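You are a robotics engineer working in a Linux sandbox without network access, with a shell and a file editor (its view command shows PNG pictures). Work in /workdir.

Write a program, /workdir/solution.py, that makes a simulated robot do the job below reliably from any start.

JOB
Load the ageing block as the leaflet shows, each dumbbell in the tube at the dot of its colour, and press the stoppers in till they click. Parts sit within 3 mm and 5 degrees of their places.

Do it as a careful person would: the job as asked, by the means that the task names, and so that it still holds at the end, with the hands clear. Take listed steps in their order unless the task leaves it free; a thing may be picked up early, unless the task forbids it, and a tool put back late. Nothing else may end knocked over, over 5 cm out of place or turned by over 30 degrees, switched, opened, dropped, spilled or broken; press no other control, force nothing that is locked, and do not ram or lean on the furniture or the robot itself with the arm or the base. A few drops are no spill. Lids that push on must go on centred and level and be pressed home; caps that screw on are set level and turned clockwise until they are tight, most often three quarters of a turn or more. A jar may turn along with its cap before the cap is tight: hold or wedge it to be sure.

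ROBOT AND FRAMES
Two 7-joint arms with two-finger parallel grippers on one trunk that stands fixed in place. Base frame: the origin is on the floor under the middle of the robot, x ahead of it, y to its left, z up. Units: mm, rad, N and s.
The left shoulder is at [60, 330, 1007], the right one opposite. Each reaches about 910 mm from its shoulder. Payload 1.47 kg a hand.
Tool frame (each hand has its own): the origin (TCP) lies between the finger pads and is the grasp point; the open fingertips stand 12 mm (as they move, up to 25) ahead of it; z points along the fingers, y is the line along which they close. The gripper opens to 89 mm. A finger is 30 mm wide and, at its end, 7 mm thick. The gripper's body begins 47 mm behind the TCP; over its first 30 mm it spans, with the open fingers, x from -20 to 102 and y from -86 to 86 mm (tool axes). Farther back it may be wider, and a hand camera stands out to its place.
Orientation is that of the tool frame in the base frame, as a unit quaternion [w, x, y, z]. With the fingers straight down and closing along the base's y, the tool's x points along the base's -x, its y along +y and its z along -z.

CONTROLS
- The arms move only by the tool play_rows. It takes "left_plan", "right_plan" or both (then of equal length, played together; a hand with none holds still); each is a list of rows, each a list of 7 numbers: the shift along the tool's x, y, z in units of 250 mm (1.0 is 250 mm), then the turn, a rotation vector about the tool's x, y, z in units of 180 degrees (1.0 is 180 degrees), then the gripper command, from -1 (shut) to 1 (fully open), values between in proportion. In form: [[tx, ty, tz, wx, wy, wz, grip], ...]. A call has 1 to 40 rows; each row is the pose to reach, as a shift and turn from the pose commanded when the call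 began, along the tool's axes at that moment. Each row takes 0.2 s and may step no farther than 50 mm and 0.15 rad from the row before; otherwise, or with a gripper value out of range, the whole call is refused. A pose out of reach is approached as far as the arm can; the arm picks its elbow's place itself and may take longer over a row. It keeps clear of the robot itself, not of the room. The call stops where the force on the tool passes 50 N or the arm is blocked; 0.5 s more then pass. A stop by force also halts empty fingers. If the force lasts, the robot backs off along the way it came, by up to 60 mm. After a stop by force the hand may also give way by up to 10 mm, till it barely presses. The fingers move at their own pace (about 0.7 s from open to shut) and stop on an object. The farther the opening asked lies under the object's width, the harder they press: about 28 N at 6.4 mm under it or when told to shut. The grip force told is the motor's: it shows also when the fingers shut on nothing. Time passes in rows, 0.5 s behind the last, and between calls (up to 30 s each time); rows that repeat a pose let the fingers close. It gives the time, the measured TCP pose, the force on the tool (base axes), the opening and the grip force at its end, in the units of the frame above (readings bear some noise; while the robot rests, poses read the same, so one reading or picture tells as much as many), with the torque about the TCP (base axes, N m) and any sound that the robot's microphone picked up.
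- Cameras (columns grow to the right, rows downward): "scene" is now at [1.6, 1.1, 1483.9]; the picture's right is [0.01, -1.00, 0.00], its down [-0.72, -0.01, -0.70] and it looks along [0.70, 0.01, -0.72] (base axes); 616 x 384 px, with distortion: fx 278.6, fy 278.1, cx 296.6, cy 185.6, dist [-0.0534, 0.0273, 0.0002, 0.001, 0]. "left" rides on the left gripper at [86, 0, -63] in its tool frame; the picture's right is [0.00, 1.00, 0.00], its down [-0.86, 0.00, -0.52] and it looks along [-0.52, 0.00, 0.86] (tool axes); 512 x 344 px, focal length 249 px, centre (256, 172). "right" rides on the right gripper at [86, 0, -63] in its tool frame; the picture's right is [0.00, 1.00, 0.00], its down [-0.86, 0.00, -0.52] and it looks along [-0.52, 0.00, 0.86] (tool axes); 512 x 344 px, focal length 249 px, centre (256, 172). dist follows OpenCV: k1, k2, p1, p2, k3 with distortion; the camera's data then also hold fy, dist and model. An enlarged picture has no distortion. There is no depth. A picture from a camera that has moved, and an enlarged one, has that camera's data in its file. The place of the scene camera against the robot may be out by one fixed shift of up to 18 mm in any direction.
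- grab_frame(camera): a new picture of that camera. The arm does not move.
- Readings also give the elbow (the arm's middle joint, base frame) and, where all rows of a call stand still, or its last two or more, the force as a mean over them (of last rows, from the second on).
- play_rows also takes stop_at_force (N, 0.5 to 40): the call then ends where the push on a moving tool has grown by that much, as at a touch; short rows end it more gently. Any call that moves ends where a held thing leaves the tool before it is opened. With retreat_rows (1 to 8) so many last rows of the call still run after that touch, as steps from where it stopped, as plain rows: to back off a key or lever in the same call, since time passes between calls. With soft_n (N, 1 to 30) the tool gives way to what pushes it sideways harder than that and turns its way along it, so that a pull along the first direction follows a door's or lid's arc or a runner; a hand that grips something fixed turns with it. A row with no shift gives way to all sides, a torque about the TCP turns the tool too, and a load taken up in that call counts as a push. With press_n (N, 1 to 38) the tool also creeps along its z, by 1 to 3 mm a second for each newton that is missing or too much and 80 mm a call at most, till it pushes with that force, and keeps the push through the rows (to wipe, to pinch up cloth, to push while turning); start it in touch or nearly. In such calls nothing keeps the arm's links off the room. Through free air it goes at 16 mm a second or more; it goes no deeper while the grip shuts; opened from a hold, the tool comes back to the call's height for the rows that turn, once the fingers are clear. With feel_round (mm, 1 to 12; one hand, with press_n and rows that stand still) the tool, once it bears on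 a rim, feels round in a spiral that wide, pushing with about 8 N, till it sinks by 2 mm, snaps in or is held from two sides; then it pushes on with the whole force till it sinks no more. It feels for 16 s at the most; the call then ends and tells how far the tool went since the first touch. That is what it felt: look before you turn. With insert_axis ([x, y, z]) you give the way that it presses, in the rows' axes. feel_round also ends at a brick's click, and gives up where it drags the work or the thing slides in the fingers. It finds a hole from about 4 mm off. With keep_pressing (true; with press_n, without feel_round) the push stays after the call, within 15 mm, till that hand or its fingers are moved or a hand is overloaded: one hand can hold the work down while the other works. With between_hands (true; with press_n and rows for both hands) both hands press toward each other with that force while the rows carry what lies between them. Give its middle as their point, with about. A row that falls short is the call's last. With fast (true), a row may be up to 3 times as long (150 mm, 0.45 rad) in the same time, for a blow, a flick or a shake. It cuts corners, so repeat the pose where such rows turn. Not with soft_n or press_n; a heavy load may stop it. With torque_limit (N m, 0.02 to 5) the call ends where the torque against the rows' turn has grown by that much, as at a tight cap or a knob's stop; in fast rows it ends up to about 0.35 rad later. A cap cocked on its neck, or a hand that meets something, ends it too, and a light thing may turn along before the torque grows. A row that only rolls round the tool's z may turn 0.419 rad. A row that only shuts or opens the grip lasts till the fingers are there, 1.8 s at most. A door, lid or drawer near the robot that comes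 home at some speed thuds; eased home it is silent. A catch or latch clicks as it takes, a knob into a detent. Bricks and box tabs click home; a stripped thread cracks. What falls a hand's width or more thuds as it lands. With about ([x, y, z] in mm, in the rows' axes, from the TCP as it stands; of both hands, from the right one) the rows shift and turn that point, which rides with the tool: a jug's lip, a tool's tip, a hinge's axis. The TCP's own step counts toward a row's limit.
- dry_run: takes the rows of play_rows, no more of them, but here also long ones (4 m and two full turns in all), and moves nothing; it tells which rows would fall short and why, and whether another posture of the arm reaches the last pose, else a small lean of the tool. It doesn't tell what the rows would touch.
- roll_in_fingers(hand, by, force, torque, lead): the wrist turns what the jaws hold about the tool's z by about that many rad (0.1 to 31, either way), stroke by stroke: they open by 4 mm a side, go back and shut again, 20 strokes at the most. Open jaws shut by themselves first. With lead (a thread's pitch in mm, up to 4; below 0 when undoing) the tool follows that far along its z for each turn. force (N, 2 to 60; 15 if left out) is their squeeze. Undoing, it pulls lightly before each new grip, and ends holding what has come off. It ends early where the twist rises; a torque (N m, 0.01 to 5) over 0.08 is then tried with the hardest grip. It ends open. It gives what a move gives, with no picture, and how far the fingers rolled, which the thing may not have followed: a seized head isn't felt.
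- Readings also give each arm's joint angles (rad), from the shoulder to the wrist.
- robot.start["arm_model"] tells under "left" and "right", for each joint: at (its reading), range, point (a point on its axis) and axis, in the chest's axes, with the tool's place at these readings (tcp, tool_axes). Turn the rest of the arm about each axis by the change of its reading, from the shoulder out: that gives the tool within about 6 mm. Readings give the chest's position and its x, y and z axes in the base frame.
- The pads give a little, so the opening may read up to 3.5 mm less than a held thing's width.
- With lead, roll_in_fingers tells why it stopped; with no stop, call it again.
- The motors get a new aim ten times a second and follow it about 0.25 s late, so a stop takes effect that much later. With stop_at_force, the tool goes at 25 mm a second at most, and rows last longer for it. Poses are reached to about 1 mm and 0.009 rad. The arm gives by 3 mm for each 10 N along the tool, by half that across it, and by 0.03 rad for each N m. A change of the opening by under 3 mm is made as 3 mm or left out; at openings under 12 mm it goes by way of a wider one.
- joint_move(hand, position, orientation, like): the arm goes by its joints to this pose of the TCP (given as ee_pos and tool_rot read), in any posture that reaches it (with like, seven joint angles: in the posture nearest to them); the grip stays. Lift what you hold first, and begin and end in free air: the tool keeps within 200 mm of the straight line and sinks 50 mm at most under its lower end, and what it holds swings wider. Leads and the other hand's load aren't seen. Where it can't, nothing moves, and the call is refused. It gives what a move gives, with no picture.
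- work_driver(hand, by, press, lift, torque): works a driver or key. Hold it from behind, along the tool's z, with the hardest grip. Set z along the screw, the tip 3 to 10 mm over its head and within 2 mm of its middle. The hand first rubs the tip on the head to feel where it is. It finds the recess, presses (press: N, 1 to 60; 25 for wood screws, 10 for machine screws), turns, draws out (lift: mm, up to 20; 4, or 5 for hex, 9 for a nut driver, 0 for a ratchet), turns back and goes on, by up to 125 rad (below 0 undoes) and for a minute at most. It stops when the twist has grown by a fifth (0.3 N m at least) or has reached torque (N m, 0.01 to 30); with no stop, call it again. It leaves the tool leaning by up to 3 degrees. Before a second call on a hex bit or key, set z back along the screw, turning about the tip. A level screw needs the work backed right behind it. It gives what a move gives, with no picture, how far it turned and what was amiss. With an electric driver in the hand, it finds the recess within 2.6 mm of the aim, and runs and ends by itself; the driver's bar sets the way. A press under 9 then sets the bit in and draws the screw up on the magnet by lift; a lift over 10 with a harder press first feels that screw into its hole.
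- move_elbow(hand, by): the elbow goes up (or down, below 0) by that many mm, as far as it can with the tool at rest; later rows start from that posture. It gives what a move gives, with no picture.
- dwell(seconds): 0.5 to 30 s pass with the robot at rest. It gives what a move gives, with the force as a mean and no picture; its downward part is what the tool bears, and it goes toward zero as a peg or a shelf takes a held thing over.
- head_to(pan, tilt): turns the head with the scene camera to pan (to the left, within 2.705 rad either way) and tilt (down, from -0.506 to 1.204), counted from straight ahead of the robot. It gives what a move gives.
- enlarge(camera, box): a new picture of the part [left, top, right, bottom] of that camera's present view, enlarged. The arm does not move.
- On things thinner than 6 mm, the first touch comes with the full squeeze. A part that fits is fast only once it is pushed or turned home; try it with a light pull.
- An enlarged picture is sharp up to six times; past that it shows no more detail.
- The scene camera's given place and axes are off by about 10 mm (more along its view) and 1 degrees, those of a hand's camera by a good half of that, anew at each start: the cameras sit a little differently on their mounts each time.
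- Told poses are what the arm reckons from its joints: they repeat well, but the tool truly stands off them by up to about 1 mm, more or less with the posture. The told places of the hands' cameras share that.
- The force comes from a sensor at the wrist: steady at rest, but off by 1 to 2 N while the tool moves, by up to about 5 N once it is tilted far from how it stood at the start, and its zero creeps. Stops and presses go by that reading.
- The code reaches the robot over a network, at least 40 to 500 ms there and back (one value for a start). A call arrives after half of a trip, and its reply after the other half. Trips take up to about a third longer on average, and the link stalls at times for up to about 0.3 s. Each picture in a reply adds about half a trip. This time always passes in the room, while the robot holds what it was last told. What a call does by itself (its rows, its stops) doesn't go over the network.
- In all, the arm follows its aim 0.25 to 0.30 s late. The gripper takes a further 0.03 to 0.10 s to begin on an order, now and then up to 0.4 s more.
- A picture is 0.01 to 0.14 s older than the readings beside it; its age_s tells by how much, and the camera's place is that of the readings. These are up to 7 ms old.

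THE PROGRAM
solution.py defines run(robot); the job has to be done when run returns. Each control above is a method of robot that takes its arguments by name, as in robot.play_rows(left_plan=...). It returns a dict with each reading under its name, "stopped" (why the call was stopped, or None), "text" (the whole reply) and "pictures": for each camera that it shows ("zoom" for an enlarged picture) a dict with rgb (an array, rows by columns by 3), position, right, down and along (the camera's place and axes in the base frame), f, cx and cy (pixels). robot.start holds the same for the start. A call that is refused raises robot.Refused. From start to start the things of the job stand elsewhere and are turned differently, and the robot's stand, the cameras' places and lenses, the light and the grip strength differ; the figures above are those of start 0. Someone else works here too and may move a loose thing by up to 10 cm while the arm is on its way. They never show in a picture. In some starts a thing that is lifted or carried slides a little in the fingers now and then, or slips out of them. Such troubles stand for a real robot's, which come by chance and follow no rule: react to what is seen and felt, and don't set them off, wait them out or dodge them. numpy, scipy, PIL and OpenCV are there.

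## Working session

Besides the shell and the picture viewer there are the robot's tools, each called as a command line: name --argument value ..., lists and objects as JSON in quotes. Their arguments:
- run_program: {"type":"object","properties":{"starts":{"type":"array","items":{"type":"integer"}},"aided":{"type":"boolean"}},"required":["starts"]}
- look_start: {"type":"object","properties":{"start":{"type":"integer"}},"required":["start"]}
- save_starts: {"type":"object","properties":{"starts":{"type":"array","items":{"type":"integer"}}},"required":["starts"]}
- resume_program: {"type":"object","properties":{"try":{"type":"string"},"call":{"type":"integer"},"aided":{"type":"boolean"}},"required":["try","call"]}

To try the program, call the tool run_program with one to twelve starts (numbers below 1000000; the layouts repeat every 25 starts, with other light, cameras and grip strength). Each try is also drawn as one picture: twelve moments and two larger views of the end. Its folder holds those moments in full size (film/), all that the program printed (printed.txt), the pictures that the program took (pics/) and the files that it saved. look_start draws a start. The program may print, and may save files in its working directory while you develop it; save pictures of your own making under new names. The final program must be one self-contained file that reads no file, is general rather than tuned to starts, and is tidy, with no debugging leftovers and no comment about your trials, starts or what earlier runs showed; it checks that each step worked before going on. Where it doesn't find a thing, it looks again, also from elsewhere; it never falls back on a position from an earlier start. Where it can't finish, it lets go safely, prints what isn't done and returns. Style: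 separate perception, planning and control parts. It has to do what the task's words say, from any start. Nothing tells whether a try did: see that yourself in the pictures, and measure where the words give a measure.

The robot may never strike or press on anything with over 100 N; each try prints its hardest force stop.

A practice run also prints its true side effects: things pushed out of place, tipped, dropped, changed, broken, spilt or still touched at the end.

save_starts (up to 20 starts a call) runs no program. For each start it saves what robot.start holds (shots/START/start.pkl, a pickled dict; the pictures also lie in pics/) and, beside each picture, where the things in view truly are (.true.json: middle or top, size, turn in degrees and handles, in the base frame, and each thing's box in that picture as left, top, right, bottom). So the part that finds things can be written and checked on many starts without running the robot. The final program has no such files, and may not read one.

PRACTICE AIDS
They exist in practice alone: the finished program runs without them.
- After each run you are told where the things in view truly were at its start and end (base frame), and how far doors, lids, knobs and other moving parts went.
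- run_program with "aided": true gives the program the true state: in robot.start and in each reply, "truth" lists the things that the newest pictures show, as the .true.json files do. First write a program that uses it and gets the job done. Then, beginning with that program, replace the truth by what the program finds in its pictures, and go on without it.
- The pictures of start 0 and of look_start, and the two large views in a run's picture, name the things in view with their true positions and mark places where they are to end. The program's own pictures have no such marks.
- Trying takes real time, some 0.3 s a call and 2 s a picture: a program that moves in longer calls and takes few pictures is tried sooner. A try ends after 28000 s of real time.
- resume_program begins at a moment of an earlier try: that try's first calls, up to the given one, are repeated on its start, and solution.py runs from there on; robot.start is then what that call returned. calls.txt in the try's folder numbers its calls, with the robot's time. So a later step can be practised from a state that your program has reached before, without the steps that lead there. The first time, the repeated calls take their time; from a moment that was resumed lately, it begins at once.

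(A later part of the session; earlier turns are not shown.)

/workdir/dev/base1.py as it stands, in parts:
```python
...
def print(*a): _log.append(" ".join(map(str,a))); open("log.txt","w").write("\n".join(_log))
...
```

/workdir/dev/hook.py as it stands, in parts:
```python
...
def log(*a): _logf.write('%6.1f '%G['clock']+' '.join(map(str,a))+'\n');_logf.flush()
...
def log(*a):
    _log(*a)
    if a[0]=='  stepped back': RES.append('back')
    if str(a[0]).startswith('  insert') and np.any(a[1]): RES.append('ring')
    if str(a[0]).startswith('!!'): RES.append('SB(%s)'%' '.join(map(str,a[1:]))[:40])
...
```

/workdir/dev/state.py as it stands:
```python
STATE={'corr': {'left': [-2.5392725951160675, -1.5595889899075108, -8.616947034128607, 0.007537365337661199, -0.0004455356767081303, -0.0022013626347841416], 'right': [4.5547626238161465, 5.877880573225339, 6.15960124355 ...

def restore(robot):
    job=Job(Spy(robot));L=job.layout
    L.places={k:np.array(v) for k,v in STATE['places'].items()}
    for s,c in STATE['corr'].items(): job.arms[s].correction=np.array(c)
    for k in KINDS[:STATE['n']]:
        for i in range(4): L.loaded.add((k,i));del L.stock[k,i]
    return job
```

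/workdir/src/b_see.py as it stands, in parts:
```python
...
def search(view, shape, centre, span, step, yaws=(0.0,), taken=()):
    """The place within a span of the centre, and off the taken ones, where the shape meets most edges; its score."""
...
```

```bash
cd /workdir && sed -n 260,503p src/e_job.py
```

```text
            if (way_is_clear(replace(grasp, headings=(heading, heading)), self.kind, top, behind, obstacles)
                    and self.arm.can_follow(grasp.raised(top, 1), grasp.raised(behind, 1))):
                self.rise()
                self.arm.go(grasp.raised(behind, 1), step=20)
                log('  stepped back')
                if self.surveyor.follow(self.arm, "block"):
                    break
        if flat_distance(self.arm.pose.position, grasp.raised(top, 1).position) > 20:
            self.bring(top, 1, mouth)

    def insert(self, top, stage, mouth):
        """Lowers the part home; where it lands on the rim, it tries all round."""
        arm, grasp = self.arm, self.grasp
        for offset in [np.zeros(3)] + [radius * level(k * np.pi / 3) for radius in (1, 2.2, 3.5) for k in range(6)]:
            arm.settle(self.over(top + offset, stage, mouth))
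            short = arm.sink(grasp.pose(top + offset, stage))
            log('  insert', offset, '%.1f' % short, arm.force)
            self.check_hold()
            if short < grasp.depth - 2:
                return
        raise Setback("it didn't go in")

    def release(self):
        self.arm.set_grip(max(self.grasp.width + SPARE_TO_LEAVE, 12.5))
        self.arm.go(self.arm.pose.shifted((self.grasp.depth + 15) * UP), step=8)

    def drop(self, top):
        """Lets the part go from rest, so that it falls straight."""
        self.arm.settle(self.grasp.pose(top, 1))
        self.arm.rest_force()
        self.release()

    def press(self, top, most):
        """Presses a stopper down with the corners of the fingertips; tells whether it clicked.

        The arm yields sideways under load. That would rock the tube and the dumbbell in it, so it is taken out.
        """
        arm, axes = self.arm, self.grasp.pose(top, 1).axes
        corner = np.array([-PAD_HALF_WIDTH, 0, finger_length(PRESS_OPENING)])
        arm.set_grip(PRESS_OPENING)
        arm.settle(Pose(top + 4 * UP - axes @ corner, axes))
        zero, start = arm.rest_force(), arm.pose.point(corner)
        sent, shift, loads, drifts = np.zeros(3), -5 * UP, [], []
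        for _ in range(20):
            arm.creep(shift)
            sent, force, moved = sent + shift, arm.force - zero, arm.pose.point(corner) - start
            clicked = "snap" in arm.text
            if clicked or force[2] > most or moved[2] < -11:
                break
            loads.append(force[2])
            drifts.append(moved - sent - SIDE_GIVE * force)
            shift = (plan_counter_shift(loads, drifts, force[2] + 3.3) - sent) * FLAT - 3 * UP
        log('  press', clicked, force)
        arm.creep(moved[2] * UP - sent, 3 * UP)
        arm.go(arm.pose.shifted(22 * UP))
        arm.set_grip(self.grasp.width + SPARE_TO_LEAVE)
        return clicked

    def draw_upright(self, top, way):
        """Sets the held pipe's end lightly on a leaning dumbbell's top and draws that top along the way."""
        arm = self.arm
        for inward in (2.0, 3.5):
            contact = top + inward * way / np.linalg.norm(way) + self.kind.length * UP
            arm.settle(self.over(contact, 1, DUMBBELL.mouth))
            if arm.feel_down(self.grasp.pose(contact + 4 * UP, 1), 3, step=2.5) < 12:
                break
        else:
            raise Setback("the pipe didn't get into the tube")
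        zero = arm.rest_force()
        for _ in range(12):
            arm.play([arm.pose.shifted(-0.8 * UP)] * 3)
            if arm.force[2] - zero[2] > 2.2:
                break
        log('  touch', arm.pose.position - self.grasp.pose(contact, 1).position, arm.force - zero)
        self.dbg('touch')
        arm.play([arm.pose.shifted(way * min(k / 14, 1)) for k in range(1, 18)])
        log('  drawn', way, arm.pose.position - self.grasp.pose(contact, 1).position, arm.force - zero)
        self.dbg('drawn')
        arm.go(arm.pose.shifted(5 * UP), step=0.7)
        self.dbg('lifted')
        arm.go(self.over(contact + way, 1, DUMBBELL.mouth), step=4)

    def put_back(self):
        """Returns the part to where it was taken from, as deep as it will go."""
        with suppress(Setback):
            self.arm.swing_to(self.grasp.raised(self.source, 0), step=30)
            self.visit_board()
        with suppress(Setback):
            self.bring(self.source, 0, self.kind.holder_top)
        with suppress(Setback):
            self.insert(self.source, 0, self.kind.holder_top)
        self.release()

    def rise(self):
        height = self.grasp.raised(np.zeros(3), 0).position[2]
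        if self.arm.pose.position[2] < height - 2:
            self.arm.move(self.arm.pose.at_height(height), step=20)

    def finish(self):
        """Leaves the hand empty and clear of everything."""
        if self.holds():
            self.rise()
            self.put_back()
        elif self.arm.grip < self.grasp.width:
            self.arm.set_grip(max(self.arm.opening, self.grasp.width) + SPARE_TO_LEAVE)
        self.rise()


class Job:
    """Loads the block step by step."""

    def __init__(self, robot):
        self.arms = {side: Arm(robot, side) for side in SIDES}
        self.layout = Layout()
        self.surveyor = Surveyor(self.arms, self.layout)
        self.dumbbell_slots, self.slot, self.tried, self.flaws = [], None, [], []

    @contextmanager
    def holding(self, kind, slots, goal):
        """Picks a part, in a new way if one has failed before; whatever happens then, the hand ends empty and clear."""
        options = [(grasp, slot) for slot in slots for grasp in plan_grasps(self.layout, kind, slot, goal)]
        for _ in range(min(len(options), 20)):
            options.sort(key=lambda option: option[0].cost + 15 * self.tried.count(option[0].style))
            grasp, self.slot = options.pop(0)
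            self.tried.append(grasp.style)
            log(kind.name, self.slot, f"{grasp.side} t{np.degrees(grasp.tilt):.0f} h{np.degrees(grasp.headings[0]):.0f}>{np.degrees(grasp.headings[1]):.0f} c{grasp.cost:.0f} w{grasp.width} z{grasp.height:.0f}")
            hand = Handling(self.surveyor, grasp, kind, self.slot)
            try:
                if hand.approach(goal):
                    hand.pick()
                    yield hand
                    return
            finally:
                hand.finish()
        self.slot = None
        raise Setback("no way to reach it")

    def slots(self, kind):
        return [slot for other, slot in self.layout.stock if other is kind]

    def goal(self, kind, seat):
        """Where a part's top is when the hand lets go. The fingers can't follow a dumbbell into its tube."""
        top = self.layout.seat_top(kind, seat)
        if kind is DUMBBELL:
            top[2] = self.layout.bench + kind.mouth + 2 + kind.grip_depths[0]
        return top

    def transfer(self, kind, seat):
        slots = [slot for slot in self.slots(kind) if kind is not DUMBBELL or slot == self.dumbbell_slots[seat]]
        aside, slant = self.surveyor.mouth_offset(kind, seat), self.surveyor.slant(kind)
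        with self.holding(kind, slots, self.goal(kind, seat)) as hand:
            hand.bring(self.goal(kind, seat) + aside, 1, kind.mouth)
            hand.sight_block(self.goal(kind, seat) + aside, kind.mouth)
            top = self.goal(kind, seat) + aside - hand.foot_offset(slant)
            hand.insert(top, 1, kind.mouth)
            if kind is DUMBBELL:
                hand.drop(top)
                return
            hand.release()
            if kind is STOPPER and not any(hand.press(top, most) for most in (30, 36, 40)):
                self.flaws.append(f"stopper {seat + 1} didn't click")
            seen = self.surveyor.locate(hand.arm, kind, top)
            if seen is None or flat_distance(seen, top) > 4:
                raise Setback("it isn't seen in its seat")

    def stand_up(self, seat):
        """Checks that a dumbbell stands in its tube, and rights it with the end of a vent pipe if it leans."""
        beyond, self.tried = np.zeros(3), []
        for attempts_left in range(2 * ATTEMPTS, -1, -1):
            seen = self.surveyor.look_into_tube(seat)
            if seen is None:
                raise Setback("it isn't seen in its tube")
            top, foot = seen
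            if flat_distance(top, foot) < 1 or not attempts_left:
                break
            lean = (top - foot) / np.linalg.norm(top - foot)
            if self.tried:
                beyond = np.clip(beyond @ lean - 1.2, -2.4, 2.4) * lean
            with logged():
                goal = self.layout.seat_top(DUMBBELL, seat) + top + VENT.length * UP
                with self.holding(VENT, self.slots(VENT), goal - top) as hand:
                    hand.bring(goal, 1, DUMBBELL.mouth)
                    hand.sight_block(goal, DUMBBELL.mouth)
                    way = np.clip((foot + beyond) @ lean, -6, 5) * lean - (top @ lean) * lean
                    hand.draw_upright(self.layout.seat_top(DUMBBELL, seat) + top, way)
        if flat_distance(top + foot, 0) / 2 > TOLERANCE or flat_distance(top, foot) > 1:
            self.flaws.append(f"dumbbell {seat + 1} doesn't stand straight in the middle of its tube")

    def load(self, kind, seat):
        """Brings one part into its seat; after a setback it looks at how things stand and tries again."""
        if kind is STOPPER:
            with suppress(Setback):
                self.stand_up(seat)
        self.tried = []
        for _ in range(ATTEMPTS):
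            self.slot = None
            try:
                self.transfer(kind, seat)
                slot, seated = self.slot, kind is not DUMBBELL or self.surveyor.is_seated(kind, seat)
            except Setback as why:
                log('!! SETBACK', kind.name, seat, why)
                slot = self.slot
                self.surveyor.find_again("block")
                seated = slot is not None and self.surveyor.is_seated(kind, seat)
            if seated:
                del self.layout.stock[kind, slot]
                self.layout.loaded.add((kind, seat))
                if kind is DUMBBELL:
                    self.stand_up(seat)
                return
            if slot is not None and not self.surveyor.find_part(kind, slot):
                del self.layout.stock[kind, slot]

    def run(self):
        self.surveyor.survey()
        self.dumbbell_slots = self.surveyor.pair_colours()
        order = plan_order(self.layout)
        if order != KINDS:
            print("The thermometer goes in before its turn: later on the hand couldn't get at its hole.")
        for kind in order:
            shoulder = SHOULDERS["left" if kind.board == "rack" else "right"]
            distances = [flat_distance(self.layout.seat_top(kind, seat), shoulder) for seat in range(len(kind.seats))]
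            for seat in np.argsort(distances)[::-1].tolist():
                if kind in (TUBE, THERMOMETER) or (KINDS[KINDS.index(kind) - 1], seat) in self.layout.loaded:
                    try:
                        self.load(kind, seat)
                    except Setback as why:
                        self.flaws.append(f"{kind.name} {seat + 1}: {why}")

    def wind_up(self):
        for arm in self.arms.values():
            arm.park()
        self.flaws += [f"{kind.name} {seat + 1} isn't loaded" for kind in KINDS for seat in range(len(kind.seats))
                       if (kind, seat) not in self.layout.loaded]
        print("Not done: " + "; ".join(dict.fromkeys(self.flaws)) if self.flaws else "The block is loaded.")


def run(robot):
    job = Job(robot)
    try:
        job.run()
    except (Setback, robot.Refused) as why:
        job.flaws.append(str(why))
    job.wind_up()
```

```bash
cd /workdir && ls runs | tr '\n' ' ' | head -c 3500; echo; grep -H -o -E "slid\([a-z]+-?[0-9]+/[0-9]+\)|SB\([^)]*fingers[^)]*\)?|heard" runs/*/printed.txt | awk -F: '{a[$1]=a[$1]" "$2} END{for(k in a) print k, a[k]}' | sort | sed 's/runs\///; s/\/printed.txt//'
```

```text
002_start0 003_start0 004_start0 005_start0 006_start0 007_start1 007_start10 007_start11 007_start2 007_start3 007_start4 007_start5 007_start6 007_start7 007_start8 007_start9 008_start3 009_start2 010_start2 011_start11 012_start9 013_start5 013_start9 014_start0 014_start1 014_start3 014_start4 014_start5 014_start6 014_start7 014_start8 015_start9 016_start9 017_start10 017_start11 017_start25 017_start26 017_start27 017_start28 017_start29 017_start32 017_start33 018_start30 018_start34 019_start30 019_start34 020_start30 020_start34 021_start34 022_start34 023_start34 024_start34 025_start50 025_start51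 025_start52 025_start53 025_start54 025_start56 025_start57 025_start58 025_start60 025_start61 026_start51 027_start51 028_start56 029_start56 030_start56 031_start50 031_start54 031_start56 031_start61 032_start50 033_start75 033_start76 033_start78 033_start79 033_start81 033_start86 034_start100 034_start101 034_start102 034_start103 034_start104 034_start105 034_start106 034_start107 034_start108 034_start109 034_start110 034_start111 
019_start30  slid(vent3/0)
025_start58  slid(ther-3/4)
031_start50  slid(vent-4/1) slid(ther-4/4)
031_start54  slid(dumb0/4)
032_start50  slid(ther-2/4)
034_start109  slid(tube-21/1)
```

```bash
cd /workdir && cat dev/dtrack.py dev/lib.py dev/sn.py dev/x1.py dev/mkstate.py | head -150; ls dev; du -sh runs; df -h . | tail -1
```

```text
# usage: dtrack.py GLOB -> true dumbbell offsets (wide, thin) in the block's axes through a run
exec(open('dev/lib.py').read())
import re
for d in sorted(glob.glob(sys.argv[1])):
    S=pickle.load(open(d+'/snaps.pkl','rb'))
    B=[t for s in S for t in s['truth'] if t['name']=='ageing block'][0]
    est=np.median([s['places']['block'] for s in S if 'block' in s['places']],0)
    yaw=np.radians(B['yaw']);yaw+=np.clip(wrapped(est[3]-yaw),-.0087,.0087)
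    c=np.array(B['centre'][:2]);c=c+np.clip(est[:2]-c,-.5,.5)
    P=np.r_[c,830,yaw];seats=in_base(P,HOLES);R=turn(yaw*UP)
    print(d[5:],'est-true',((est[:3]-P[:3])@R)[:2])
    L=open(d+'/log.txt').read().split('\n');grasps=[(float(l.split()[0]),l.split()) for l in L if re.match(r'\s*[\d.]+ dumbbell \d',l)]
    for k in range(4):
        out=[];last=None
        for s in S:
            for t in s['truth']:
                if t['name']=='small dumbbell' and flat_distance(t['centre'],seats[k])<12:
                    e=((t['centre']-seats[k])@R)[:2];cur=(tuple(t['centre']),t['tilt'])
                    if cur!=last:
                        if last is None:
                            g=[g for tt,g in grasps if tt<=s['clock']][-1];out.append(g[3][0]+g[4]+('F' if g[7]=='w3.0' else 'E'))
                        tag='held' if t['centre'][2]>900 else 'su' if 'stand_up' in s['tag'] and 'look_into' not in s['tag'] else s['tag'][6:10]
                        out.append('%s(%.1f,%.1f)%s'%(tag,*e,'/%d'%t['tilt'] if t['tilt'] else ''))
                    last=cur
        print('  ',k,*out)
import pickle,glob,sys,time
for f in ('a_head','b_see','c_plan'): exec(open(f'/workdir/src/{f}.py').read())
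np.set_printoptions(precision=2,suppress=True,linewidth=220)
def log(*a): pass
def load(d): return pickle.load(open(d+'/data.pkl','rb'))
def tr(T,n): return sorted([t for t in T if t['name']==n and t['centre'][1]<620],key=lambda t:-t['centre'][1])
def draw(view,shape,sc=2,col=(0,255,0),im=None):
    if im is None: im=cv2.resize(view.rgb[...,::-1].astype('u1'),None,fx=sc,fy=sc,interpolation=cv2.INTER_CUBIC)
    for p in view.project(shape.points): cv2.circle(im,tuple(int(round(v)) for v in (p+.5)*sc-.5),1 if sc>1 else 0,col,-1)
    return im
def sheet(ims,cols,name='pics/s.png'):
    ims=list(ims)
    while len(ims)%cols: ims.append(ims[0]*0)
    cv2.imwrite('/workdir/'+name,np.vstack([np.hstack(ims[i:i+cols]) for i in range(0,len(ims),cols)]))
def snaps(d):
    S=pickle.load(open(d+'/snaps.pkl','rb'))
    for s in S: s['pic']['rgb']=cv2.imdecode(s['pic']['rgb'],1)
    return S
def view(s): return View(s['pic'],s['corr'])
def img(s,sc=1):
    im=cv2.resize(np.ascontiguousarray(s['pic']['rgb'][...,::-1]),None,fx=sc,fy=sc,interpolation=cv2.INTER_AREA if sc<1 else cv2.INTER_CUBIC)
    cv2.putText(im,'%.0f %s'%(s['clock'],s['tag'][-32:]),(4,16),0,.5,(0,255,255),1);return im
exec(open('dev/lib.py').read())
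S=snaps(sys.argv[1]);sel=[s for s in S if eval(sys.argv[4],{'t':s['clock'],'g':s['tag']})]
sheet([img(s,float(sys.argv[3])) for s in sel[:24]],int(sys.argv[2]))
WATCH={}
def tell(tag):
    if 'seat' not in WATCH: return
    L=G['job'].layout;s=WATCH['seat'];o=[]
    for k in (DUMBBELL,TUBE,STOPPER):
        c=L.seat_top(k,s)-k.length/2*UP;t=near(k,c)
        o.append((t['centre'],t['tilt']) if t and flat_distance(t['centre'],c)<15 else None)
    log('     ',tag,*o)
_play=Arm.play
def play(s,path,**o):
    r=_play(s,path,**o);tell('%s %s F%s w%.1f'%(G.get('tag','')[-8:],s.pose.position,s.force,s.opening));return r
Arm.play=play
def watch(h,top,*a):
    L=h.layout;WATCH['seat']=int(np.argmin([flat_distance(L.seat_top(TUBE,k),top) for k in range(4)]))
    r=h.arm.robot._r;c=L.seat_top(DUMBBELL,WATCH['seat'])
    for cam in ('scene','right','left'):
        G['truth']=r.grab_frame(camera=cam)['truth'];t=near(DUMBBELL,c)
        if t and flat_distance(t['centre'],c)<15: log('seen by',cam);break
wrap(Handling,'insert',before=watch);wrap(Handling,'release');wrap(Handling,'press');wrap(Handling,'finish',before=lambda *a:WATCH.clear())
def run(robot):
    job=restore(robot)
    try:
        for seat in range(2): job.load(STOPPER,seat)
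    except Exception as e: log(traceback.format_exc());print('EXC',repr(e)[:80])
    pickle.dump(G['snaps'],open('snaps.pkl','wb'));print(*RES,'t=%.0f'%G['clock'])
# usage: mkstate.py RUNDIR clock loaded_kinds  -> dev/state.py (embedded state for resume)
exec(open('dev/lib.py').read())
S=[s for s in snaps(sys.argv[1]) if s['clock']<=float(sys.argv[2])]
corr={s['side']:s['corr'].tolist() for s in S}
open('dev/state.py','w').write('STATE=%r\n'%dict(corr=corr,places={k:v.tolist() for k,v in S[-1]['places'].items()},n=int(sys.argv[3]))+'''
def restore(robot):
    job=Job(Spy(robot));L=job.layout
    L.places={k:np.array(v) for k,v in STATE['places'].items()}
    for s,c in STATE['corr'].items(): job.arms[s].correction=np.array(c)
    for k in KINDS[:STATE['n']]:
        for i in range(4): L.loaded.add((k,i));del L.stock[k,i]
    return job
''')
base0.py
base1.py
cal.pkl
collect.py
dbg.py
dlook.py
drop.py
dtrack.py
fing.py
glass.py
hook.py
layouts.pkl
lib.py
mkstate.py
mv.py
p0.py
pl.py
sn.py
snaps.py
state.py
t1.py
t10.py
t11.py
t12.py
t13.py
t2.py
t3.py
t4.py
t5.py
t6.py
t7.py
t8.py
t9.py
t_cal.py
t_geo.py
t_plan.py
t_th.py
tjob.py
tl.py
tubeviews.pkl
when.py
x1.py
x2.py
x3.py
x4.py
x5.py
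x6.py
x7.py
3.7G	runs
/dev/vda        252G  5.1G   77G   7% /
```

```bash
cd /workdir && grep -H -E "SETBACK|HEARD" runs/0{14,17,18,25,31,33,34}*/log.txt | sed 's/runs\///; s/\/log.txt//' | cut -c1-170; echo; cat runs/034_start109/printed.txt | cut -c1-400; ls runs/034_start109; grep -n -B6 -A12 "held insert.*-2[01]\." runs/034_start109/log.txt | cut -c1-200 | head -40
```

```text
025_start50: 670.5 !! SETBACK stopper 3 it isn't where it was
025_start50:1199.0 !! SETBACK vent pipe 0 the arm fell short
025_start50:1286.8 !! SETBACK thermometer 0 the tray isn't where it was
025_start50:1329.7 !! SETBACK thermometer 0 the tray isn't where it was
025_start50:1376.3 !! SETBACK thermometer 0 the tray isn't where it was
025_start50:1420.3 !! SETBACK thermometer 0 the tray isn't where it was
025_start51: 911.5 !! SETBACK stopper 0 the block isn't where it was
025_start51:1244.2 !! SETBACK stopper 3 the arm fell short
025_start51:1334.7 !! SETBACK stopper 3 the arm fell short
025_start51:1426.6 !! SETBACK stopper 3 the arm fell short
025_start51:1515.2 !! SETBACK stopper 3 the arm fell short
025_start51:1719.4 !! SETBACK vent pipe 2 the arm fell short
025_start51:1818.4 !! SETBACK vent pipe 2 the arm fell short
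025_start51:1962.6 !! SETBACK vent pipe 2 the arm fell short
025_start51:2113.3 !! SETBACK thermometer 0 the arm fell short
025_start51:2210.6 !! SETBACK thermometer 0 the arm fell short
025_start51:2306.5 !! SETBACK thermometer 0 the arm fell short
025_start51:2402.2 !! SETBACK thermometer 0 the arm fell short
025_start53: 200.7 !! SETBACK tube 0 the block isn't where it was
025_start53: 290.6 !! SETBACK tube 0 the block isn't where it was
025_start53: 378.4 !! SETBACK tube 0 the block isn't where it was
025_start53: 471.3 !! SETBACK tube 0 the block isn't where it was
025_start54: 376.6 !! SETBACK dumbbell 3 the arm fell short
025_start54:1201.0 !! SETBACK dumbbell 1 the arm fell short
025_start56: 682.9 !! SETBACK stopper 0 the block isn't where it was
025_start56: 761.8 !! SETBACK stopper 0 the block isn't where it was
025_start56: 842.7 !! SETBACK stopper 0 the block isn't where it was
025_start56: 921.5 !! SETBACK stopper 0 the block isn't where it was
025_start57: 611.3 !! SETBACK stopper 0 the block isn't where it was
025_start58: 533.3 !! SETBACK dumbbell 2 stopped in row 5 (left hand): the held thing left the tool; the commanded pose is now the measured one
025_start60: 762.0 !! SETBACK stopper 1 it isn't where it was
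025_start61: 706.0 !! SETBACK stand the arm fell short
025_start61: 792.0 !! SETBACK stand the arm fell short
025_start61: 878.9 !! SETBACK stand the arm fell short
025_start61: 955.8 !! SETBACK stand the arm fell short
025_start61:1044.0 !! SETBACK stand the arm fell short
025_start61:1233.0 !! SETBACK stand the arm fell short
025_start61:1742.5 !! SETBACK stopper 0 the block isn't where it was
025_start61:1847.2 !! SETBACK stopper 0 the block isn't where it was
025_start61:1950.1 !! SETBACK stopper 0 the block isn't where it was
025_start61:2051.1 !! SETBACK stopper 0 the block isn't where it was
025_start61:2394.7 !! SETBACK vent pipe 1 it isn't where it was
025_start61:2499.2 !! SETBACK vent pipe 1 the arm fell short
025_start61:2601.5 !! SETBACK vent pipe 1 the arm fell short
025_start61:2707.4 !! SETBACK vent pipe 1 the arm fell short
025_start61:2744.8 !! SETBACK vent pipe 2 it isn't where it was
025_start61:2851.6 !! SETBACK vent pipe 2 the arm fell short
025_start61:2957.5 !! SETBACK vent pipe 2 the arm fell short
025_start61:3064.6 !! SETBACK vent pipe 2 the arm fell short
025_start61:3172.0 !! SETBACK vent pipe 3 the arm fell short
025_start61:3281.8 !! SETBACK vent pipe 3 the arm fell short
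025_start61:3388.5 !! SETBACK vent pipe 3 the arm fell short
025_start61:3496.8 !! SETBACK vent pipe 3 the arm fell short
031_start50: 957.1 !! SETBACK stopper 1 it isn't where it was
031_start50:1505.6 !! SETBACK thermometer 0 the block isn't where it was
031_start54: 543.9 !! SETBACK dumbbell 3 the arm fell short
031_start61: 492.9 !! SETBACK dumbbell 0 stopped in row 4 (left hand): the held thing left the tool; the commanded pose is now the measured one
031_start61:1585.7 !! SETBACK vent pipe 0 the block isn't where it was
031_start61:1711.0 !! SETBACK vent pipe 0 the block isn't where it was
031_start61:1843.7 !! SETBACK vent pipe 0 the block isn't where it was
031_start61:1981.7 !! SETBACK vent pipe 0 the block isn't where it was
033_start86: 902.1 !! SETBACK stopper 1 it isn't where it was
034_start104:1262.2 !! SETBACK stopper 1 it isn't where it was
034_start105:1096.3 !! SETBACK stopper 3 it isn't where it was

The block is loaded.
slid(tube-21/1) U0 L7 U0 L6 U0 U0 U0 U0 U0 U0 END[(0, 2), (0, 3), (0, 1), (0, 3)] t=1703
calls.txt
film
film.png
log.txt
pics
printed.txt
snaps.pkl
solution.py
19- 215.7   mouth None
20- 215.7   slant None
21- 215.7 tube 0 left t31 h20>0 c1 w30 z1080
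22- 224.0   track rack [ 0.09  0.54  0.   -0.  ] 0.88/0.88 0.80
23- 228.1   locate tube [-0.57 -0.31  0.  ] 0.67 0.64
24- 255.3   track block [-0.05  0.49  0.   -0.  ] 0.86/0.86 0.76
25: 255.3   held insert [  1.4   -0.8  -20.81] 1 w 30.0
26- 278.1    sink 20.8 > 20.8 [ 0.31 -1.2  20.82]
27- 278.1   insert [0. 0. 0.] 20.8 [ 0.  -0.4  1. ]
28- 281.4   locate tube [-0.2  -0.44  0.  ] 0.88 0.61
29- 283.5   placed tube 2 (array([ 0.71, -1.4 , -0.39]), 0, -6)
30- 283.5   mouth None
31- 283.5   slant None
32- 283.5 tube 1 left t31 h20>0 c1 w30 z1080
33- 290.3   track rack [-0.03  0.09  0.    0.  ] 1.03/1.03 0.89
34- 295.1   locate tube [-0.69 -0.27  0.  ] 0.68 0.60
35- 322.3   track block [-0.04 -0.58  0.   -0.  ] 0.84/0.84 0.75
36- 322.3   held insert [ 0.8  -0.7  -0.31] 1 w 30.0
37- 348.0   insert [0. 0. 0.] 0.1 [-0.2 -0.2  0.6]
```

```bash
cd /workdir && for f in 025_start58 031_start61; do echo == $f; grep -B8 -A16 "SETBACK dumbbell" runs/$f/log.txt | cut -c1-210; done; grep -l "left the tool" runs/*/log.txt runs/*/printed.txt runs/*/calls.txt 2>/dev/null
```

```text
== 025_start58
 506.2   track block [0.49 0.79 0.   0.  ] 1.04/1.04 0.86
 506.2   dumbbell [-0.2   0.01  0.2 ] [-0.27 -0.1  -0.  ] 37.625
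 506.2   looked 1 (array([-0.27, -0.1 , -0.  ]), array([0., 0., 0.])) TRUE (array([ 0.23, -0.27, -0.25]), 0, 0)
 506.2   placed dumbbell 1 (array([ 0.23, -0.27, -0.25]), 0, 0)
 511.0 dumbbell 3 left t31 h12>36 c1 w12.3 z1033
 514.1   track rack [-0.44 -0.97  0.    0.  ] 0.97/0.97 0.86
 518.0   locate dumbbell [0.18 0.99 0.  ] 1.16 0.90
 532.3    STOPPED stopped in row 5 (left hand): the held thing left the tool; the commanded pose is now the measured one [ 644.4  226.3 1054.4] [1.307, 0.182, -1.1, 1.859, -0.251, 0.792, 0.85]
 533.3 !! SETBACK dumbbell 2 stopped in row 5 (left hand): the held thing left the tool; the commanded pose is now the measured one
 537.3   see block [667.01 140.01 830.25   2.2 ] 1.08 0.93 [0.07 0.03]
 541.6   track block [-0.11 -0.13  0.   -0.  ] 1.14/1.14 0.91
 541.6   dumbbell [ 0.07 -0.01 -0.06] [-9.09 -0.59 -0.  ] 37.375
 541.6   looked 2 (array([-10.68,  -0.59,  -0.  ]), array([-1.  , -0.09,  0.  ])) TRUE None
 545.8   track block [0.   0.07 0.   0.  ] 1.16/1.16 0.91
 545.8   dumbbell [ 0.07 -0.01 -0.05] [-9.27  0.43 -0.  ] 32.9375
 545.8   looked 2 (array([-10.69,   0.43,  -0.  ]), array([-1.  , -0.09,  0.  ])) TRUE None
 550.5 vent pipe 0 right t31 h25>35 c0 w7 z1047
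 556.0   track tray [-0.27 -0.62  0.    0.  ] 0.97/0.97 0.77
 559.5   locate vent pipe [0.56 0.25 0.  ] 1.13 0.94
 575.1   track block [-0.41 -1.01  0.    0.  ] 1.14/1.14 0.93
 597.4   touch [-0.01  0.87 -5.53] [-0.15  0.16 -0.24]
 597.4      touch [689.0, 96.0, 879.0] 0 -54.0
 601.4   drawn [10.57  0.92 -0.  ] [10.69  1.57 -5.63] [ 0.11  0.19 -0.03]
 601.4      drawn [689.0, 96.0, 879.0] 0 -54.0
 603.6      lifted [689.0, 96.0, 879.0] 0 -54.0
== 031_start61
 457.6   locate tube [-0.8  -0.25  0.  ] 0.77 0.57
 460.3   placed tube 3 (array([-2.01,  0.07, -0.2 ]), 0, 57)
 460.3   mouth None
 460.3   slant None
 460.3 dumbbell 2 left t40 h1>-71 c2 w12.3 z1033
 467.1   track rack [-0.81 -0.48  0.    0.  ] 0.95/0.95 0.86
 471.6   locate dumbbell [-0.02  0.19  0.  ] 1.05 0.96
 490.1    STOPPED stopped in row 4 (left hand): the held thing left the tool; the commanded pose is now the measured one [ 657.7  368.5 1026.4] [-0.119, 0.016, 0.056, 2.161, 0.113, 0.271, -0.161]
 492.9 !! SETBACK dumbbell 0 stopped in row 4 (left hand): the held thing left the tool; the commanded pose is now the measured one
 499.7   see block [667.37 150.52 830.2    3.48] 1.18 0.99 [0.25 0.25]
 505.7   track block [ 0.29 -0.07  0.    0.  ] 0.98/0.98 0.76
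 505.7   dumbbell [ 0.09 -0.01 -0.07] [ 5.61 -4.43  0.  ] 80.8125 0.49 [ 8.42 -5.7   0.  ]
 515.6   track block [-0.06 -0.23  0.    0.  ] 1.00/1.00 0.78
 515.6   dumbbell [ 0.09 -0.01 -0.07] [ 6.78 -3.4   0.  ] 73.0625 0.51 [ 8.82 -5.33  0.  ]
 515.6   looked 0 None TRUE None
 522.9   see rack [697.18 396.18 830.2    4.72] 0.90 0.87 [-0.02  0.75]
 529.5   locate dumbbell [-0.4   0.01  0.  ] 1.07 1.00
 529.5   mouth None
 529.5   slant None
 529.5 dumbbell 2 left t48 h1>-71 c2 w12.3 z1033
 536.6   track rack [ 0.07 -0.45  0.   -0.  ] 0.94/0.94 0.83
 541.2   locate dumbbell [2.81 1.4  0.  ] 0.96 0.88
 563.2   track block [-0.65  0.05  0.   -0.  ] 0.84/0.84 0.78
 563.2   foot [ 3.37 -1.12  0.  ] -5 0.64 0.59
 563.2   held insert [-2.    3.11  0.65] 1 w 12.4
runs/014_start8/log.txt
runs/025_start58/log.txt
runs/031_start61/log.txt
```

```bash
cd /workdir && python3 - <<'E'
import glob,re,numpy as np
for d in sorted(glob.glob('runs/0*')):
    try: L=open(d+'/log.txt').read().split('\n')
    except: continue
    o=[];kind='';n=0
    for l in L:
        m=re.match(r'\s*[\d.]+ (tube|dumbbell|stopper|vent pipe|thermometer) \d (left|right)',l)
        if m: kind=m[1][:4]
        m=re.search(r'held insert \[(.*)\] (\d+)',l)
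        if m:
            v=np.array(m[1].split(),float);n+=1
            if abs(v[2])>1.6 and kind!='ther': o.append('%s%d:%.1f'%(kind,n,v[2]))
    if n>6: print(d[5:],n,*o,end=' | ')
E
echo; grep -B8 -A6 "left the tool" runs/014_start8/log.txt | cut -c1-200 | head -30
```

```text
020_start30 18 stop11:-2.0 | 020_start34 18 | 025_start50 18 stop12:-2.5 vent16:-1.7 vent18:-3.3 | 025_start51 23 tube4:-4.1 vent17:2.2 | 025_start52 16 tube4:-2.0 dumb8:-1.9 | 025_start53 18 vent15:2.2 | 025_start54 33 vent19:-2.1 | 025_start56 20 | 025_start57 18 | 025_start58 24 vent10:-2.6 | 025_start60 15 | 025_start61 34 stop19:-1.9 stop22:-2.4 | 031_start50 17 dumb5:-2.2 vent6:-4.1 dumb9:-1.9 vent15:-1.8 | 031_start54 23 vent9:-2.6 vent11:-2.4 vent14:-3.4 vent20:-1.7 | 031_start56 20 tube2:-1.7 | 031_start61 21 | 033_start75 17 | 033_start76 19 | 033_start78 17 dumb8:-1.6 | 033_start79 20 | 033_start81 17 | 033_start86 16 | 034_start100 17 dumb5:-1.7 | 034_start101 17 | 034_start102 17 | 034_start103 18 | 034_start104 18 | 034_start105 17 dumb5:-1.7 | 034_start106 17 | 034_start107 18 | 034_start108 17 stop9:-1.8 | 034_start109 18 tube1:-2.0 tube2:-20.8 | 034_start110 18 | 034_start111 15 | 
   placed [0.  0.6 0. ] 0 -103.0
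236.3 dumbbell 0 edge left t40 h12>36 c1
   grip 12.5 17.7
   in (array([ 0.4, -0.4,  0.5]), 0) [ 6.2  0.2 -0.7]
   placed [ 0. -1.  0.] 0 -54.0
285.4 dumbbell 1 face left t31 h102>-54 c2
   grip 3.1 24.9
   !! SLIP dt 1.3 dz 13 [  0.4   0.3 -12. ] 1 w 3.6 0.2 [ 0.3  0.9 -0.4] None []
   !! SLIP dt 2.3 dz 18 [  0.2   0.4 -18. ] 0 w 0.0 22.6 [ 0.2  1.  -0.4] stopped in row 1 (left hand): the held thing left the tool; the commanded pose is now the measured one []
   !! SLIP dt 3.5 dz 40 [ -0.2   0.2 -40.8] 0 w 0.0 22.7 [ 0.4  0.5 -0.5] None []
   !! SLIP dt 4.9 dz 60 [  0.3  -0.2 -60.5] 0 w 0.0 23.0 [ 0.   0.7 -0.3] None []
   !! SLIP dt 6.3 dz 90 [ -0.   -0.1 -90.4] 0 w 0.0 22.4 [ 0.3  0.7 -0.1] None []
   !! SLIP dt 7.4 dz 119 [   1.     0.4 -119.8] 0 w 0.0 22.4 [0.4 0.6 0. ] None []
   grip 3.1 24.7
   in (array([-0.4, -0.7,  0.1]), 0) [ 1.7 -0.6 -1.1]
```

```bash
cd /workdir && cat dev/drop.py; for d in runs/008* runs/009* runs/010* runs/011* runs/012* runs/013*; do echo == $d; head -c 700 $d/printed.txt; done; cat dev/when.py dev/x7.py
```

```text
class DA(Arm):
    def note(s,reply):
        Arm.note(s,reply);DA.truth=reply['truth']
def near(name,X): return min([t for t in DA.truth if t['name']==name],key=lambda t:np.linalg.norm(np.array(t['centre'])-X))
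def gp(top,h,tilt,w,depth,u=0.):
    o=grip_offset(w,depth,tilt) if tilt>.1 else (0.,finger_length(w)-depth)
    return Pose(np.array(top,float)+(o[0]-u)*level(h)+o[1]*UP,tool_axes(h,tilt))
def run(robot):
    a=DA(robot,'left');b=DA(robot,'right');r=np.radians
    a.unfold(Pose(np.array([430,380,1170.]),tool_axes(0.,r(31))));b.unfold(Pose(np.array([430,-380,1170.]),tool_axes(0.,r(31))))
    B=near('ageing block',0);H=np.array([*B['centre'][:2],0])+turn(r(B['yaw'])*UP)@HOLES[0]
    t=near('small dumbbell',[600,300,875]);h=r(t['yaw']+90);P=gp([*t['centre'][:2],913],h,r(31),12.3,12)
    a.grip=26;a.move(P.shifted(100*UP),P.shifted(10*UP));a.settle(P);a.set_grip(5);a.move(P.shifted(30*UP),step=10);a.move(P.shifted(110*UP))
    P=gp([*H[:2],913.5],r(35),r(31),12.3,12);a.move(P.shifted(110*UP),P.shifted(10*UP));a.settle(P);a.set_grip(26);a.move(a.pose.shifted(30*UP))
    C=np.array([*H[:2],875])
    def heading(t,mode):
        return wrapped(r(t['yaw']+(90 if mode=='edge' else 0))-(r(35) if mode=='edge' else r(-55)),np.pi)+(r(35) if mode=='edge' else r(-55))
    def erect():
        for _ in range(5):
            t=near('small dumbbell',C)
            if t['tilt']<2: return True
            if t['tilt']>40: return False
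            d=np.array(t['centre'])-C;m='face' if abs(d@level(r(t['yaw'])))<abs(d@level(r(t['yaw']+90))) else 'edge'
            P=gp([*H[:2],913],heading(t,m),r(20),3,22);a.grip=80
            a.move(P.shifted(50*UP),P)
            for w in (40,0): a.set_grip(w)
            a.move(P.shifted(4*UP));t=near('small dumbbell',C)
            a.move(a.pose.shifted(np.array([*(H[:2]-t['centre'][:2]),0])));a.move(a.pose.shifted(-8*UP),step=2,stop_at_force=2);a.move(a.pose.shifted(.5*UP));a.set_grip(26);a.move(a.pose.shifted(40*UP))
    res={}
    for key in TRIALS:
        mode,tilt,depth,u,stage,lean=key
        if not erect(): log('lost');break
        t=near('small dumbbell',C);w=12.3 if mode=='edge' else 3.;h=heading(t,mode)
        P=gp([*t['centre'][:2],913],h,r(tilt),w,depth,u);a.grip=26
        if np.linalg.norm(turn_vector(P.axes.T@a.pose.axes))>.05: a.move(a.pose.at_height(975),P.at_height(975))
        a.move(P);a.settle(P);a.set_grip(max(w-7,0));P0=a.pose
        h2=r(35) if mode=='edge' else r(-55)
        R=turn((h2-h)*UP);top=np.array([*t['centre'][:2],913.])
        thin=level(h2) if mode=='edge' else level(h2+np.pi/2)
        R=turn(r(lean)*np.cross(UP,thin))@R
        Q=Pose(np.array([*H[:2],913+23.5+depth])+R@(P0.position-top),R@P0.axes)
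        a.move(Q.shifted(20*UP),step=10);a.rest_force();pic=robot.enlarge(camera='left',box=[256-60,200,256+60,281])['pictures']['zoom'];hp=a.pose
        a.move(Q,step=10);a.rest_force();t0=near('small dumbbell',C);e=turn_vector(a.pose.axes@Q.axes.T)@np.cross(UP,thin)
        if stage==1: a.set_grip(w-.6)
        a.set_grip(w+(9 if stage!=2 else 2));a.rest_force();t=near('small dumbbell',C);d=np.array(t['centre'])-t0['centre']
        out='.' if t['tilt']<2 else '+' if d@thin>0 else '-'
        log(key,'e%.1f'%np.degrees(e),'t0',t0['tilt'],'d %.1f %.1f'%(d@thin,d@np.cross(UP,thin)),'tilt',t['tilt'],'dyaw',t['yaw']-t0['yaw'],out)
        SN.append(dict(tag=out,key=key,pic=pic,hp=(hp.position,hp.axes),rp=(a.pose.position,a.pose.axes),t0=t0,t=t));pickle.dump(SN,open('data.pkl','wb'))
        res[key[:5]]=res.get(key[:5],'')+out
    for k,v in res.items(): _say(k,v)
SN=[]
TRIALS=[('edge',31,8,0,0,0)]*45
== runs/008_start3
== runs/009_start2
== runs/010_start2
== runs/011_start11
== runs/012_start9
face t31:0 edge t31:9 face t31:2 edge t31:51 NOSNAP s0:62 NOSNAP s1:67 v0:90 v1:90 v2:90 v3:90
== runs/013_start5

Traceback (most recent call last):
  File "solution.py", line 415, in run
    try: t.run()
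         ~~~~~^^
  File "solution.py", line 410, in run
    s.transfer(k,j,left if k is not DUMBBELL else [[2,0,3,1][j]],('edge','face')[j%2] if k is DUMBBELL else 'edge')
    ~~~~~~~~~~^^^^^^^^^^^^^^^^^^^^^^^^^^^^^^^^^^^^^^^^^^^^^^^^^^^^^^^^^^^^^^^^^^^^^^^^^^^^^^^^^^^^^^^^^^^^^^^^^^^^^
  File "solution.py", line 366, in transfer
    assert flat_distance(t['centre'],H)<5,t
face t31:5 edge t31:0 face t31:0 edge t31:0 snap21 s0:0 snap22 s1:0 v0:0 v1:0
Traceback (most recent call last):
  File "solution.py", line 415, in run
    try: t.run()
         ~~~~~^^
  File "solution.py", line 410, in run
    s.transfer(k,j,left if k is not DUMBBELL else [[2,0,3,1][j]],('edge','face')[j%2] if k is DUMBBELL else 'edge')
    ~~~~~~~~~~^^^^^^^^^^^^^^^^^^^^^^^^^^^^^^^^^^^^^^^^^^^^^^^^^^^^^^^^^^^^^^^^^^^^^^^^^^^^^^^^^^^^^^^^^^^^^^^^^^^^^
  File "solution.py", line# usage: when.py RUNDIR name x y radius  -> changes in truth of the thing near (x,y)
exec(open('dev/lib.py').read())
S=pickle.load(open(sys.argv[1]+'/snaps.pkl','rb'));n=sys.argv[2];p=np.array([float(sys.argv[3]),float(sys.argv[4])]);last=None
for s in S:
    o=[(t['centre'],t['tilt'],t['yaw']) for t in s['truth'] if t['name']==n and np.linalg.norm(np.array(t['centre'][:2])-p)<float(sys.argv[5])]
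    if o and o!=last: print('%.0f'%s['clock'],s['tag'][-40:],o)
    if o: last=o
    elif len(sys.argv)>6: print('%.0f'%s['clock'],'-')
def tell(tag):
    if 'seat' not in WATCH: return
    L=G['job'].layout;s=WATCH['seat'];o=[]
    for k,i in ((DUMBBELL,s),(TUBE,s),(STOPPER,s),(THERMOMETER,0)):
        c=L.seat_top(k,i)-k.length/2*UP;t=near(k,c)
        o.append((np.round(t['centre']).astype(int).tolist(),t['tilt']) if t and flat_distance(t['centre'],c)<15 else None)
    log('     ',tag,*o)
def run(robot):
    job=restore(robot)
    try:
        job.load(THERMOMETER,0)
    except Exception as e: log(traceback.format_exc());print('EXC',repr(e)[:80])
    pickle.dump(G['snaps'],open('snaps.pkl','wb'));print(*RES,'t=%.0f'%G['clock'])
```

```bash
cd /workdir && for d in runs/008* runs/009* runs/010* runs/011*; do echo == $d; ls $d | tr '\n' ' '; echo; wc -l $d/log.txt; done; python3 - <<'E'
import re,glob,collections,numpy as np
for d in ['008_start3','009_start2','010_start2','011_start11']:
    R=collections.defaultdict(list)
    for l in open('runs/'+d+'/log.txt'):
        m=re.search(r"(\(.*?\)).* d (\S+) (\S+) tilt (\d+)",l)
        if m: R[m[1]].append((float(m[2]),float(m[3]),int(m[4])))
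    for k,v in R.items():
        v=np.array(v);print(d,k,len(v),'topple',(v[:,2]>2).sum(),'wide mean %.2f sd %.2f'%(v[:,1].mean(),v[:,1].std()))
E
```

```text
== runs/008_start3
calls.txt film film.png log.txt pics printed.txt solution.py 
70 runs/008_start3/log.txt
== runs/009_start2
calls.txt data.pkl film film.png log.txt pics printed.txt solution.py 
183 runs/009_start2/log.txt
== runs/010_start2
calls.txt data.pkl film film.png log.txt pics printed.txt solution.py 
50 runs/010_start2/log.txt
== runs/011_start11
calls.txt data.pkl film film.png log.txt pics printed.txt solution.py 
20 runs/011_start11/log.txt
```

```bash
cd /workdir && head -12 runs/008_start3/log.txt | cut -c1-160; head -8 runs/009_start2/log.txt | cut -c1-160;  head -8 runs/010_start2/log.txt | cut -c1-160; python3 - <<'E'
import re,glob,collections,numpy as np
for d in ['008_start3','009_start2','010_start2','011_start11']:
    R=collections.defaultdict(list)
    for l in open('/workdir/runs/'+d+'/log.txt'):
        m=re.search(r"(\(.*?\)).* d +(\S+) +(\S+) +tilt +([\d.]+)",l)
        if m: R[m[1]].append((float(m[2]),float(m[3]),float(m[4])))
    for k,v in R.items():
        v=np.array(v);print(d,k,len(v),'topple',(v[:,2]>2).sum(),'wide mean %.2f sd %.2f'%(v[:,1].mean(),v[:,1].std()))
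E
```

```text
JM left [ 639.8  200.5 1100.5] [0.218, 0.068, 0.038, 1.731, -0.14, 0.923, 0.316] None 4.0
[0. 0. 0.] 1 1 [] err [-0.2  0.4  0.4] [ 2.4  0.7 -1.5] 5.3 [0.1, 0.0, -0.5] [0.22, 0.07, 0.04, 1.73, -0.14, 0.92, 0.31]
[0. 0. 0.] 1 5 [] err [-0.2  0.4  0.4] [ 2.4  0.7 -1.5] 7.4 [0.1, 0.0, -0.5] [0.22, 0.07, 0.04, 1.73, -0.14, 0.92, 0.31]
[  0.   0. -40.] 2 1 [] err [0.1 0.1 0.2] [ 2.4  0.7 -1.5] 8.9 [0.1, -0.4, 0.4] [0.22, 0.08, 0.04, 1.83, -0.15, 0.81, 0.33]
[0. 0. 0.] 1 1 [] err [0.  0.  0.3] [ 2.4  0.7 -1.5] 10.2 [0.1, -0.1, 0.3] [0.22, 0.08, 0.04, 1.83, -0.15, 0.81, 0.33]
[  0.   0. -20.] 4 1 [] err [-0.6  0.  -0.4] [ 2.4  0.7 -1.5] 12.1 [-0.3, -0.7, 0.2] [0.22, 0.09, 0.04, 1.88, -0.16, 0.76, 0.34]
[0.5 0.  0. ] 1 1 [] err [ 0.7  0.  -0.1] [ 2.4  0.7 -1.5] 13.4 [-0.1, -0.3, -0.1] [0.22, 0.09, 0.04, 1.87, -0.16, 0.76, 0.34]
[0.5 0.  0. ] 1 1 [] err [0.2 0.  0. ] [ 2.4  0.7 -1.5] 14.7 [0.0, -0.3, 0.0] [0.22, 0.09, 0.04, 1.87, -0.16, 0.76, 0.34]
[0.5 0.  0. ] 1 1 [] err [-0.3  0.   0. ] [ 2.4  0.7 -1.5] 16.0 [0.1, -0.3, 0.1] [0.22, 0.09, 0.04, 1.87, -0.16, 0.76, 0.34]
[0.  0.5 0. ] 1 1 [] err [0.4 0.1 0.1] [ 2.4  0.7 -1.5] 17.4 [0.0, -0.2, -0.2] [0.22, 0.09, 0.03, 1.87, -0.16, 0.76, 0.34]
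[0.  0.5 0. ] 1 1 [] err [ 0.3 -0.5  0.1] [ 2.4  0.7 -1.5] 18.7 [0.0, -0.2, 0.0] [0.22, 0.09, 0.03, 1.87, -0.16, 0.76, 0.34]
[ 0.  -0.5  0. ] 1 1 [] err [0.3 0.  0.1] [ 2.4  0.7 -1.5] 20.0 [0.1, -0.1, -0.1] [0.22, 0.09, 0.03, 1.87, -0.16, 0.76, 0.34]
 l [ 673.   253.4 1076.9] err [ 0.3 -0.2 -0.6] [ 4.   2.5 -2.4] F [0.8, 0.3, 0.0] [-0.03, 0.07, -0.05] w 41.6 0.1   
 l [673.  253.4 996.9] err [-0.2 -0.1 -0.2] [ 4.   2.5 -2.4] F [0.8, 0.0, -0.1] [-0.01, 0.07, -0.03] w 41.6 0.0   
   snap tube before [('ing tube', [678.0, 254.0, 888.0], -83.0, 0)]
 l [673.  253.4 936.9] err [ 0.   0.1 -0.6] [ 3.6  2.5 -0.4] F [0.8, 0.2, -0.1] [-0.02, 0.07, -0.04] w 41.6 0.1   
grip l [673.  253.4 936.9] err [ 0.   0.1 -0.4] [ 3.6  2.5 -0.4] F [0.9, 0.0, 0.3] [-0.01, 0.08, -0.02] w 30.0 27.9   
 l [673.  253.4 956.9] err [-0.1 -0.2  0.2] [ 4.   2.5 -2.4] F [0.7, 0.2, -0.5] [-0.02, 0.07, -0.04] w 30.0 27.9   
 l [ 673.   253.4 1046.9] err [-0.4  0.1  0.5] [ 3.6  2.5 -0.4] F [0.7, 0.3, -0.7] [-0.04, 0.05, -0.05] w 30.0 27.9   
   snap tube held [('ing tube', [677.0, 254.0, 999.0], -83.0, 0)]
   snap s [('dumbbell', [562.0, 81.0, 879.0], -29.0, 0), ('ing tube', [562.0, 81.0, 888.0], -119.0, 0), ('stopper', [562.0, 80.0, 958.0], -28.0, 0)]
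 r [558.7  73.2 955.2] err [-0.2  0.6  6.9] [-1.2  3.7  4.3] F [0.4, -0.2, 1.4] [-0.04, 0.08, 0.03] w 34.0 27.5 stopped in row 9 (right hand): the force on the 
     170.4 [('ng block', [600.0, 51.0, 855.0], -28.0, 0), ('dumbbell', [562.0, 80.0, 880.0], -29.0, 0), ('ing tube', [562.0, 80.0, 888.0], -119.0, 0), ('stopper
 r [558.5  73.8 962.1] err [ 0.5  0.2 -0.2] [ 5.1 -2.1  3. ] F [-1.8, -1.4, 10.4] [-0.06, 0.18, 0.04] w 34.0 27.5   
     172.4 [('ng block', [600.0, 51.0, 855.0], -28.0, 0), ('dumbbell', [562.0, 80.0, 879.0], -28.0, 0), ('ing tube', [562.0, 81.0, 888.0], -118.0, 0), ('stopper
 r [559.   74.  961.9] err [ 0.8  0.2 -0.7] [14.4 -9.   2.9] F [-4.4, -2.0, 17.9] [-0.01, 0.15, 0.06] w 34.0 27.9   
     174.4 [('ng block', [600.0, 51.0, 855.0], -28.0, 0), ('dumbbell', [562.0, 81.0, 880.0], -28.0, 1), ('ing tube', [562.0, 81.0, 888.0], -118.0, 1), ('stopper
 r [559.8  74.2 961.2] err [ 0.2  0.4 -0.9] [17.  -9.7  3.1] F [-5.6, -3.3, 21.5] [0.07, 0.31, 0.08] w 34.0 27.8  ['heard: snap'] 
```

```bash
cd /workdir && grep -l dyaw runs/*/log.txt runs/*/printed.txt; python3 - <<'E'
import re,glob,collections,numpy as np
for f in sorted(glob.glob('/workdir/runs/*/log.txt')):
    R=collections.defaultdict(list)
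    for l in open(f):
        m=re.search(r"(\(.*?\)).* d +(\S+) +(\S+) +tilt +([\d.]+)",l)
        if m: R[m[1]].append((float(m[2]),float(m[3]),float(m[4])))
    for k,v in R.items():
        v=np.array(v);print(f[14:25],k,len(v),'topple',(v[:,2]>2).sum(),'wide mean %.2f sd %.2f'%(v[:,1].mean(),v[:,1].std()))
E
```

```text
runs/015_start9/log.txt
runs/016_start9/log.txt
015_start9/ ('edge', 31, 8, 0, 0, -1.5) 1 topple 0 wide mean 0.60 sd 0.00
015_start9/ ('edge', 31, 8, 0, 0, -1) 2 topple 0 wide mean -0.30 sd 0.30
015_start9/ ('edge', 31, 8, 0, 0, -0.5) 2 topple 1 wide mean 0.40 sd 0.40
015_start9/ ('edge', 31, 8, 0, 0, 0) 4 topple 3 wide mean 0.25 sd 0.33
015_start9/ ('edge', 31, 8, 0, 0, 0.5) 2 topple 1 wide mean -0.70 sd 0.10
015_start9/ ('edge', 31, 8, 0, 0, 1) 2 topple 1 wide mean -0.80 sd 0.80
015_start9/ ('edge', 31, 8, 0, 0, 1.5) 1 topple 0 wide mean -0.80 sd 0.00
015_start9/ ('edge', 0, 8, 0, 0, -1.5) 1 topple 0 wide mean -1.60 sd 0.00
015_start9/ ('edge', 0, 8, 0, 0, -1) 2 topple 2 wide mean -0.70 sd 0.10
015_start9/ ('edge', 0, 8, 0, 0, -0.5) 2 topple 0 wide mean -0.30 sd 0.30
015_start9/ ('edge', 0, 8, 0, 0, 0) 4 topple 1 wide mean 0.00 sd 0.57
015_start9/ ('edge', 0, 8, 0, 0, 0.5) 2 topple 2 wide mean 0.10 sd 0.10
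015_start9/ ('edge', 0, 8, 0, 0, 1) 2 topple 2 wide mean 0.10 sd 0.10
015_start9/ ('edge', 0, 8, 0, 0, 1.5) 1 topple 0 wide mean 0.00 sd 0.00
015_start9/ ('edge', 31, 8, 0, 1, -1.5) 1 topple 1 wide mean -0.80 sd 0.00
015_start9/ ('edge', 31, 8, 0, 1, -1) 2 topple 0 wide mean -0.30 sd 0.30
015_start9/ ('edge', 31, 8, 0, 1, -0.5) 2 topple 2 wide mean -0.40 sd 0.40
015_start9/ ('edge', 31, 8, 0, 1, 0) 4 topple 0 wide mean 0.05 sd 0.50
015_start9/ ('edge', 31, 8, 0, 1, 0.5) 2 topple 1 wide mean -0.40 sd 0.40
015_start9/ ('edge', 31, 8, 0, 1, 1) 2 topple 1 wide mean -6.10 sd 5.50
016_start9/ ('edge', 31, 8, 0, 0, 0) 45 topple 16 wide mean -0.96 sd 3.46
```

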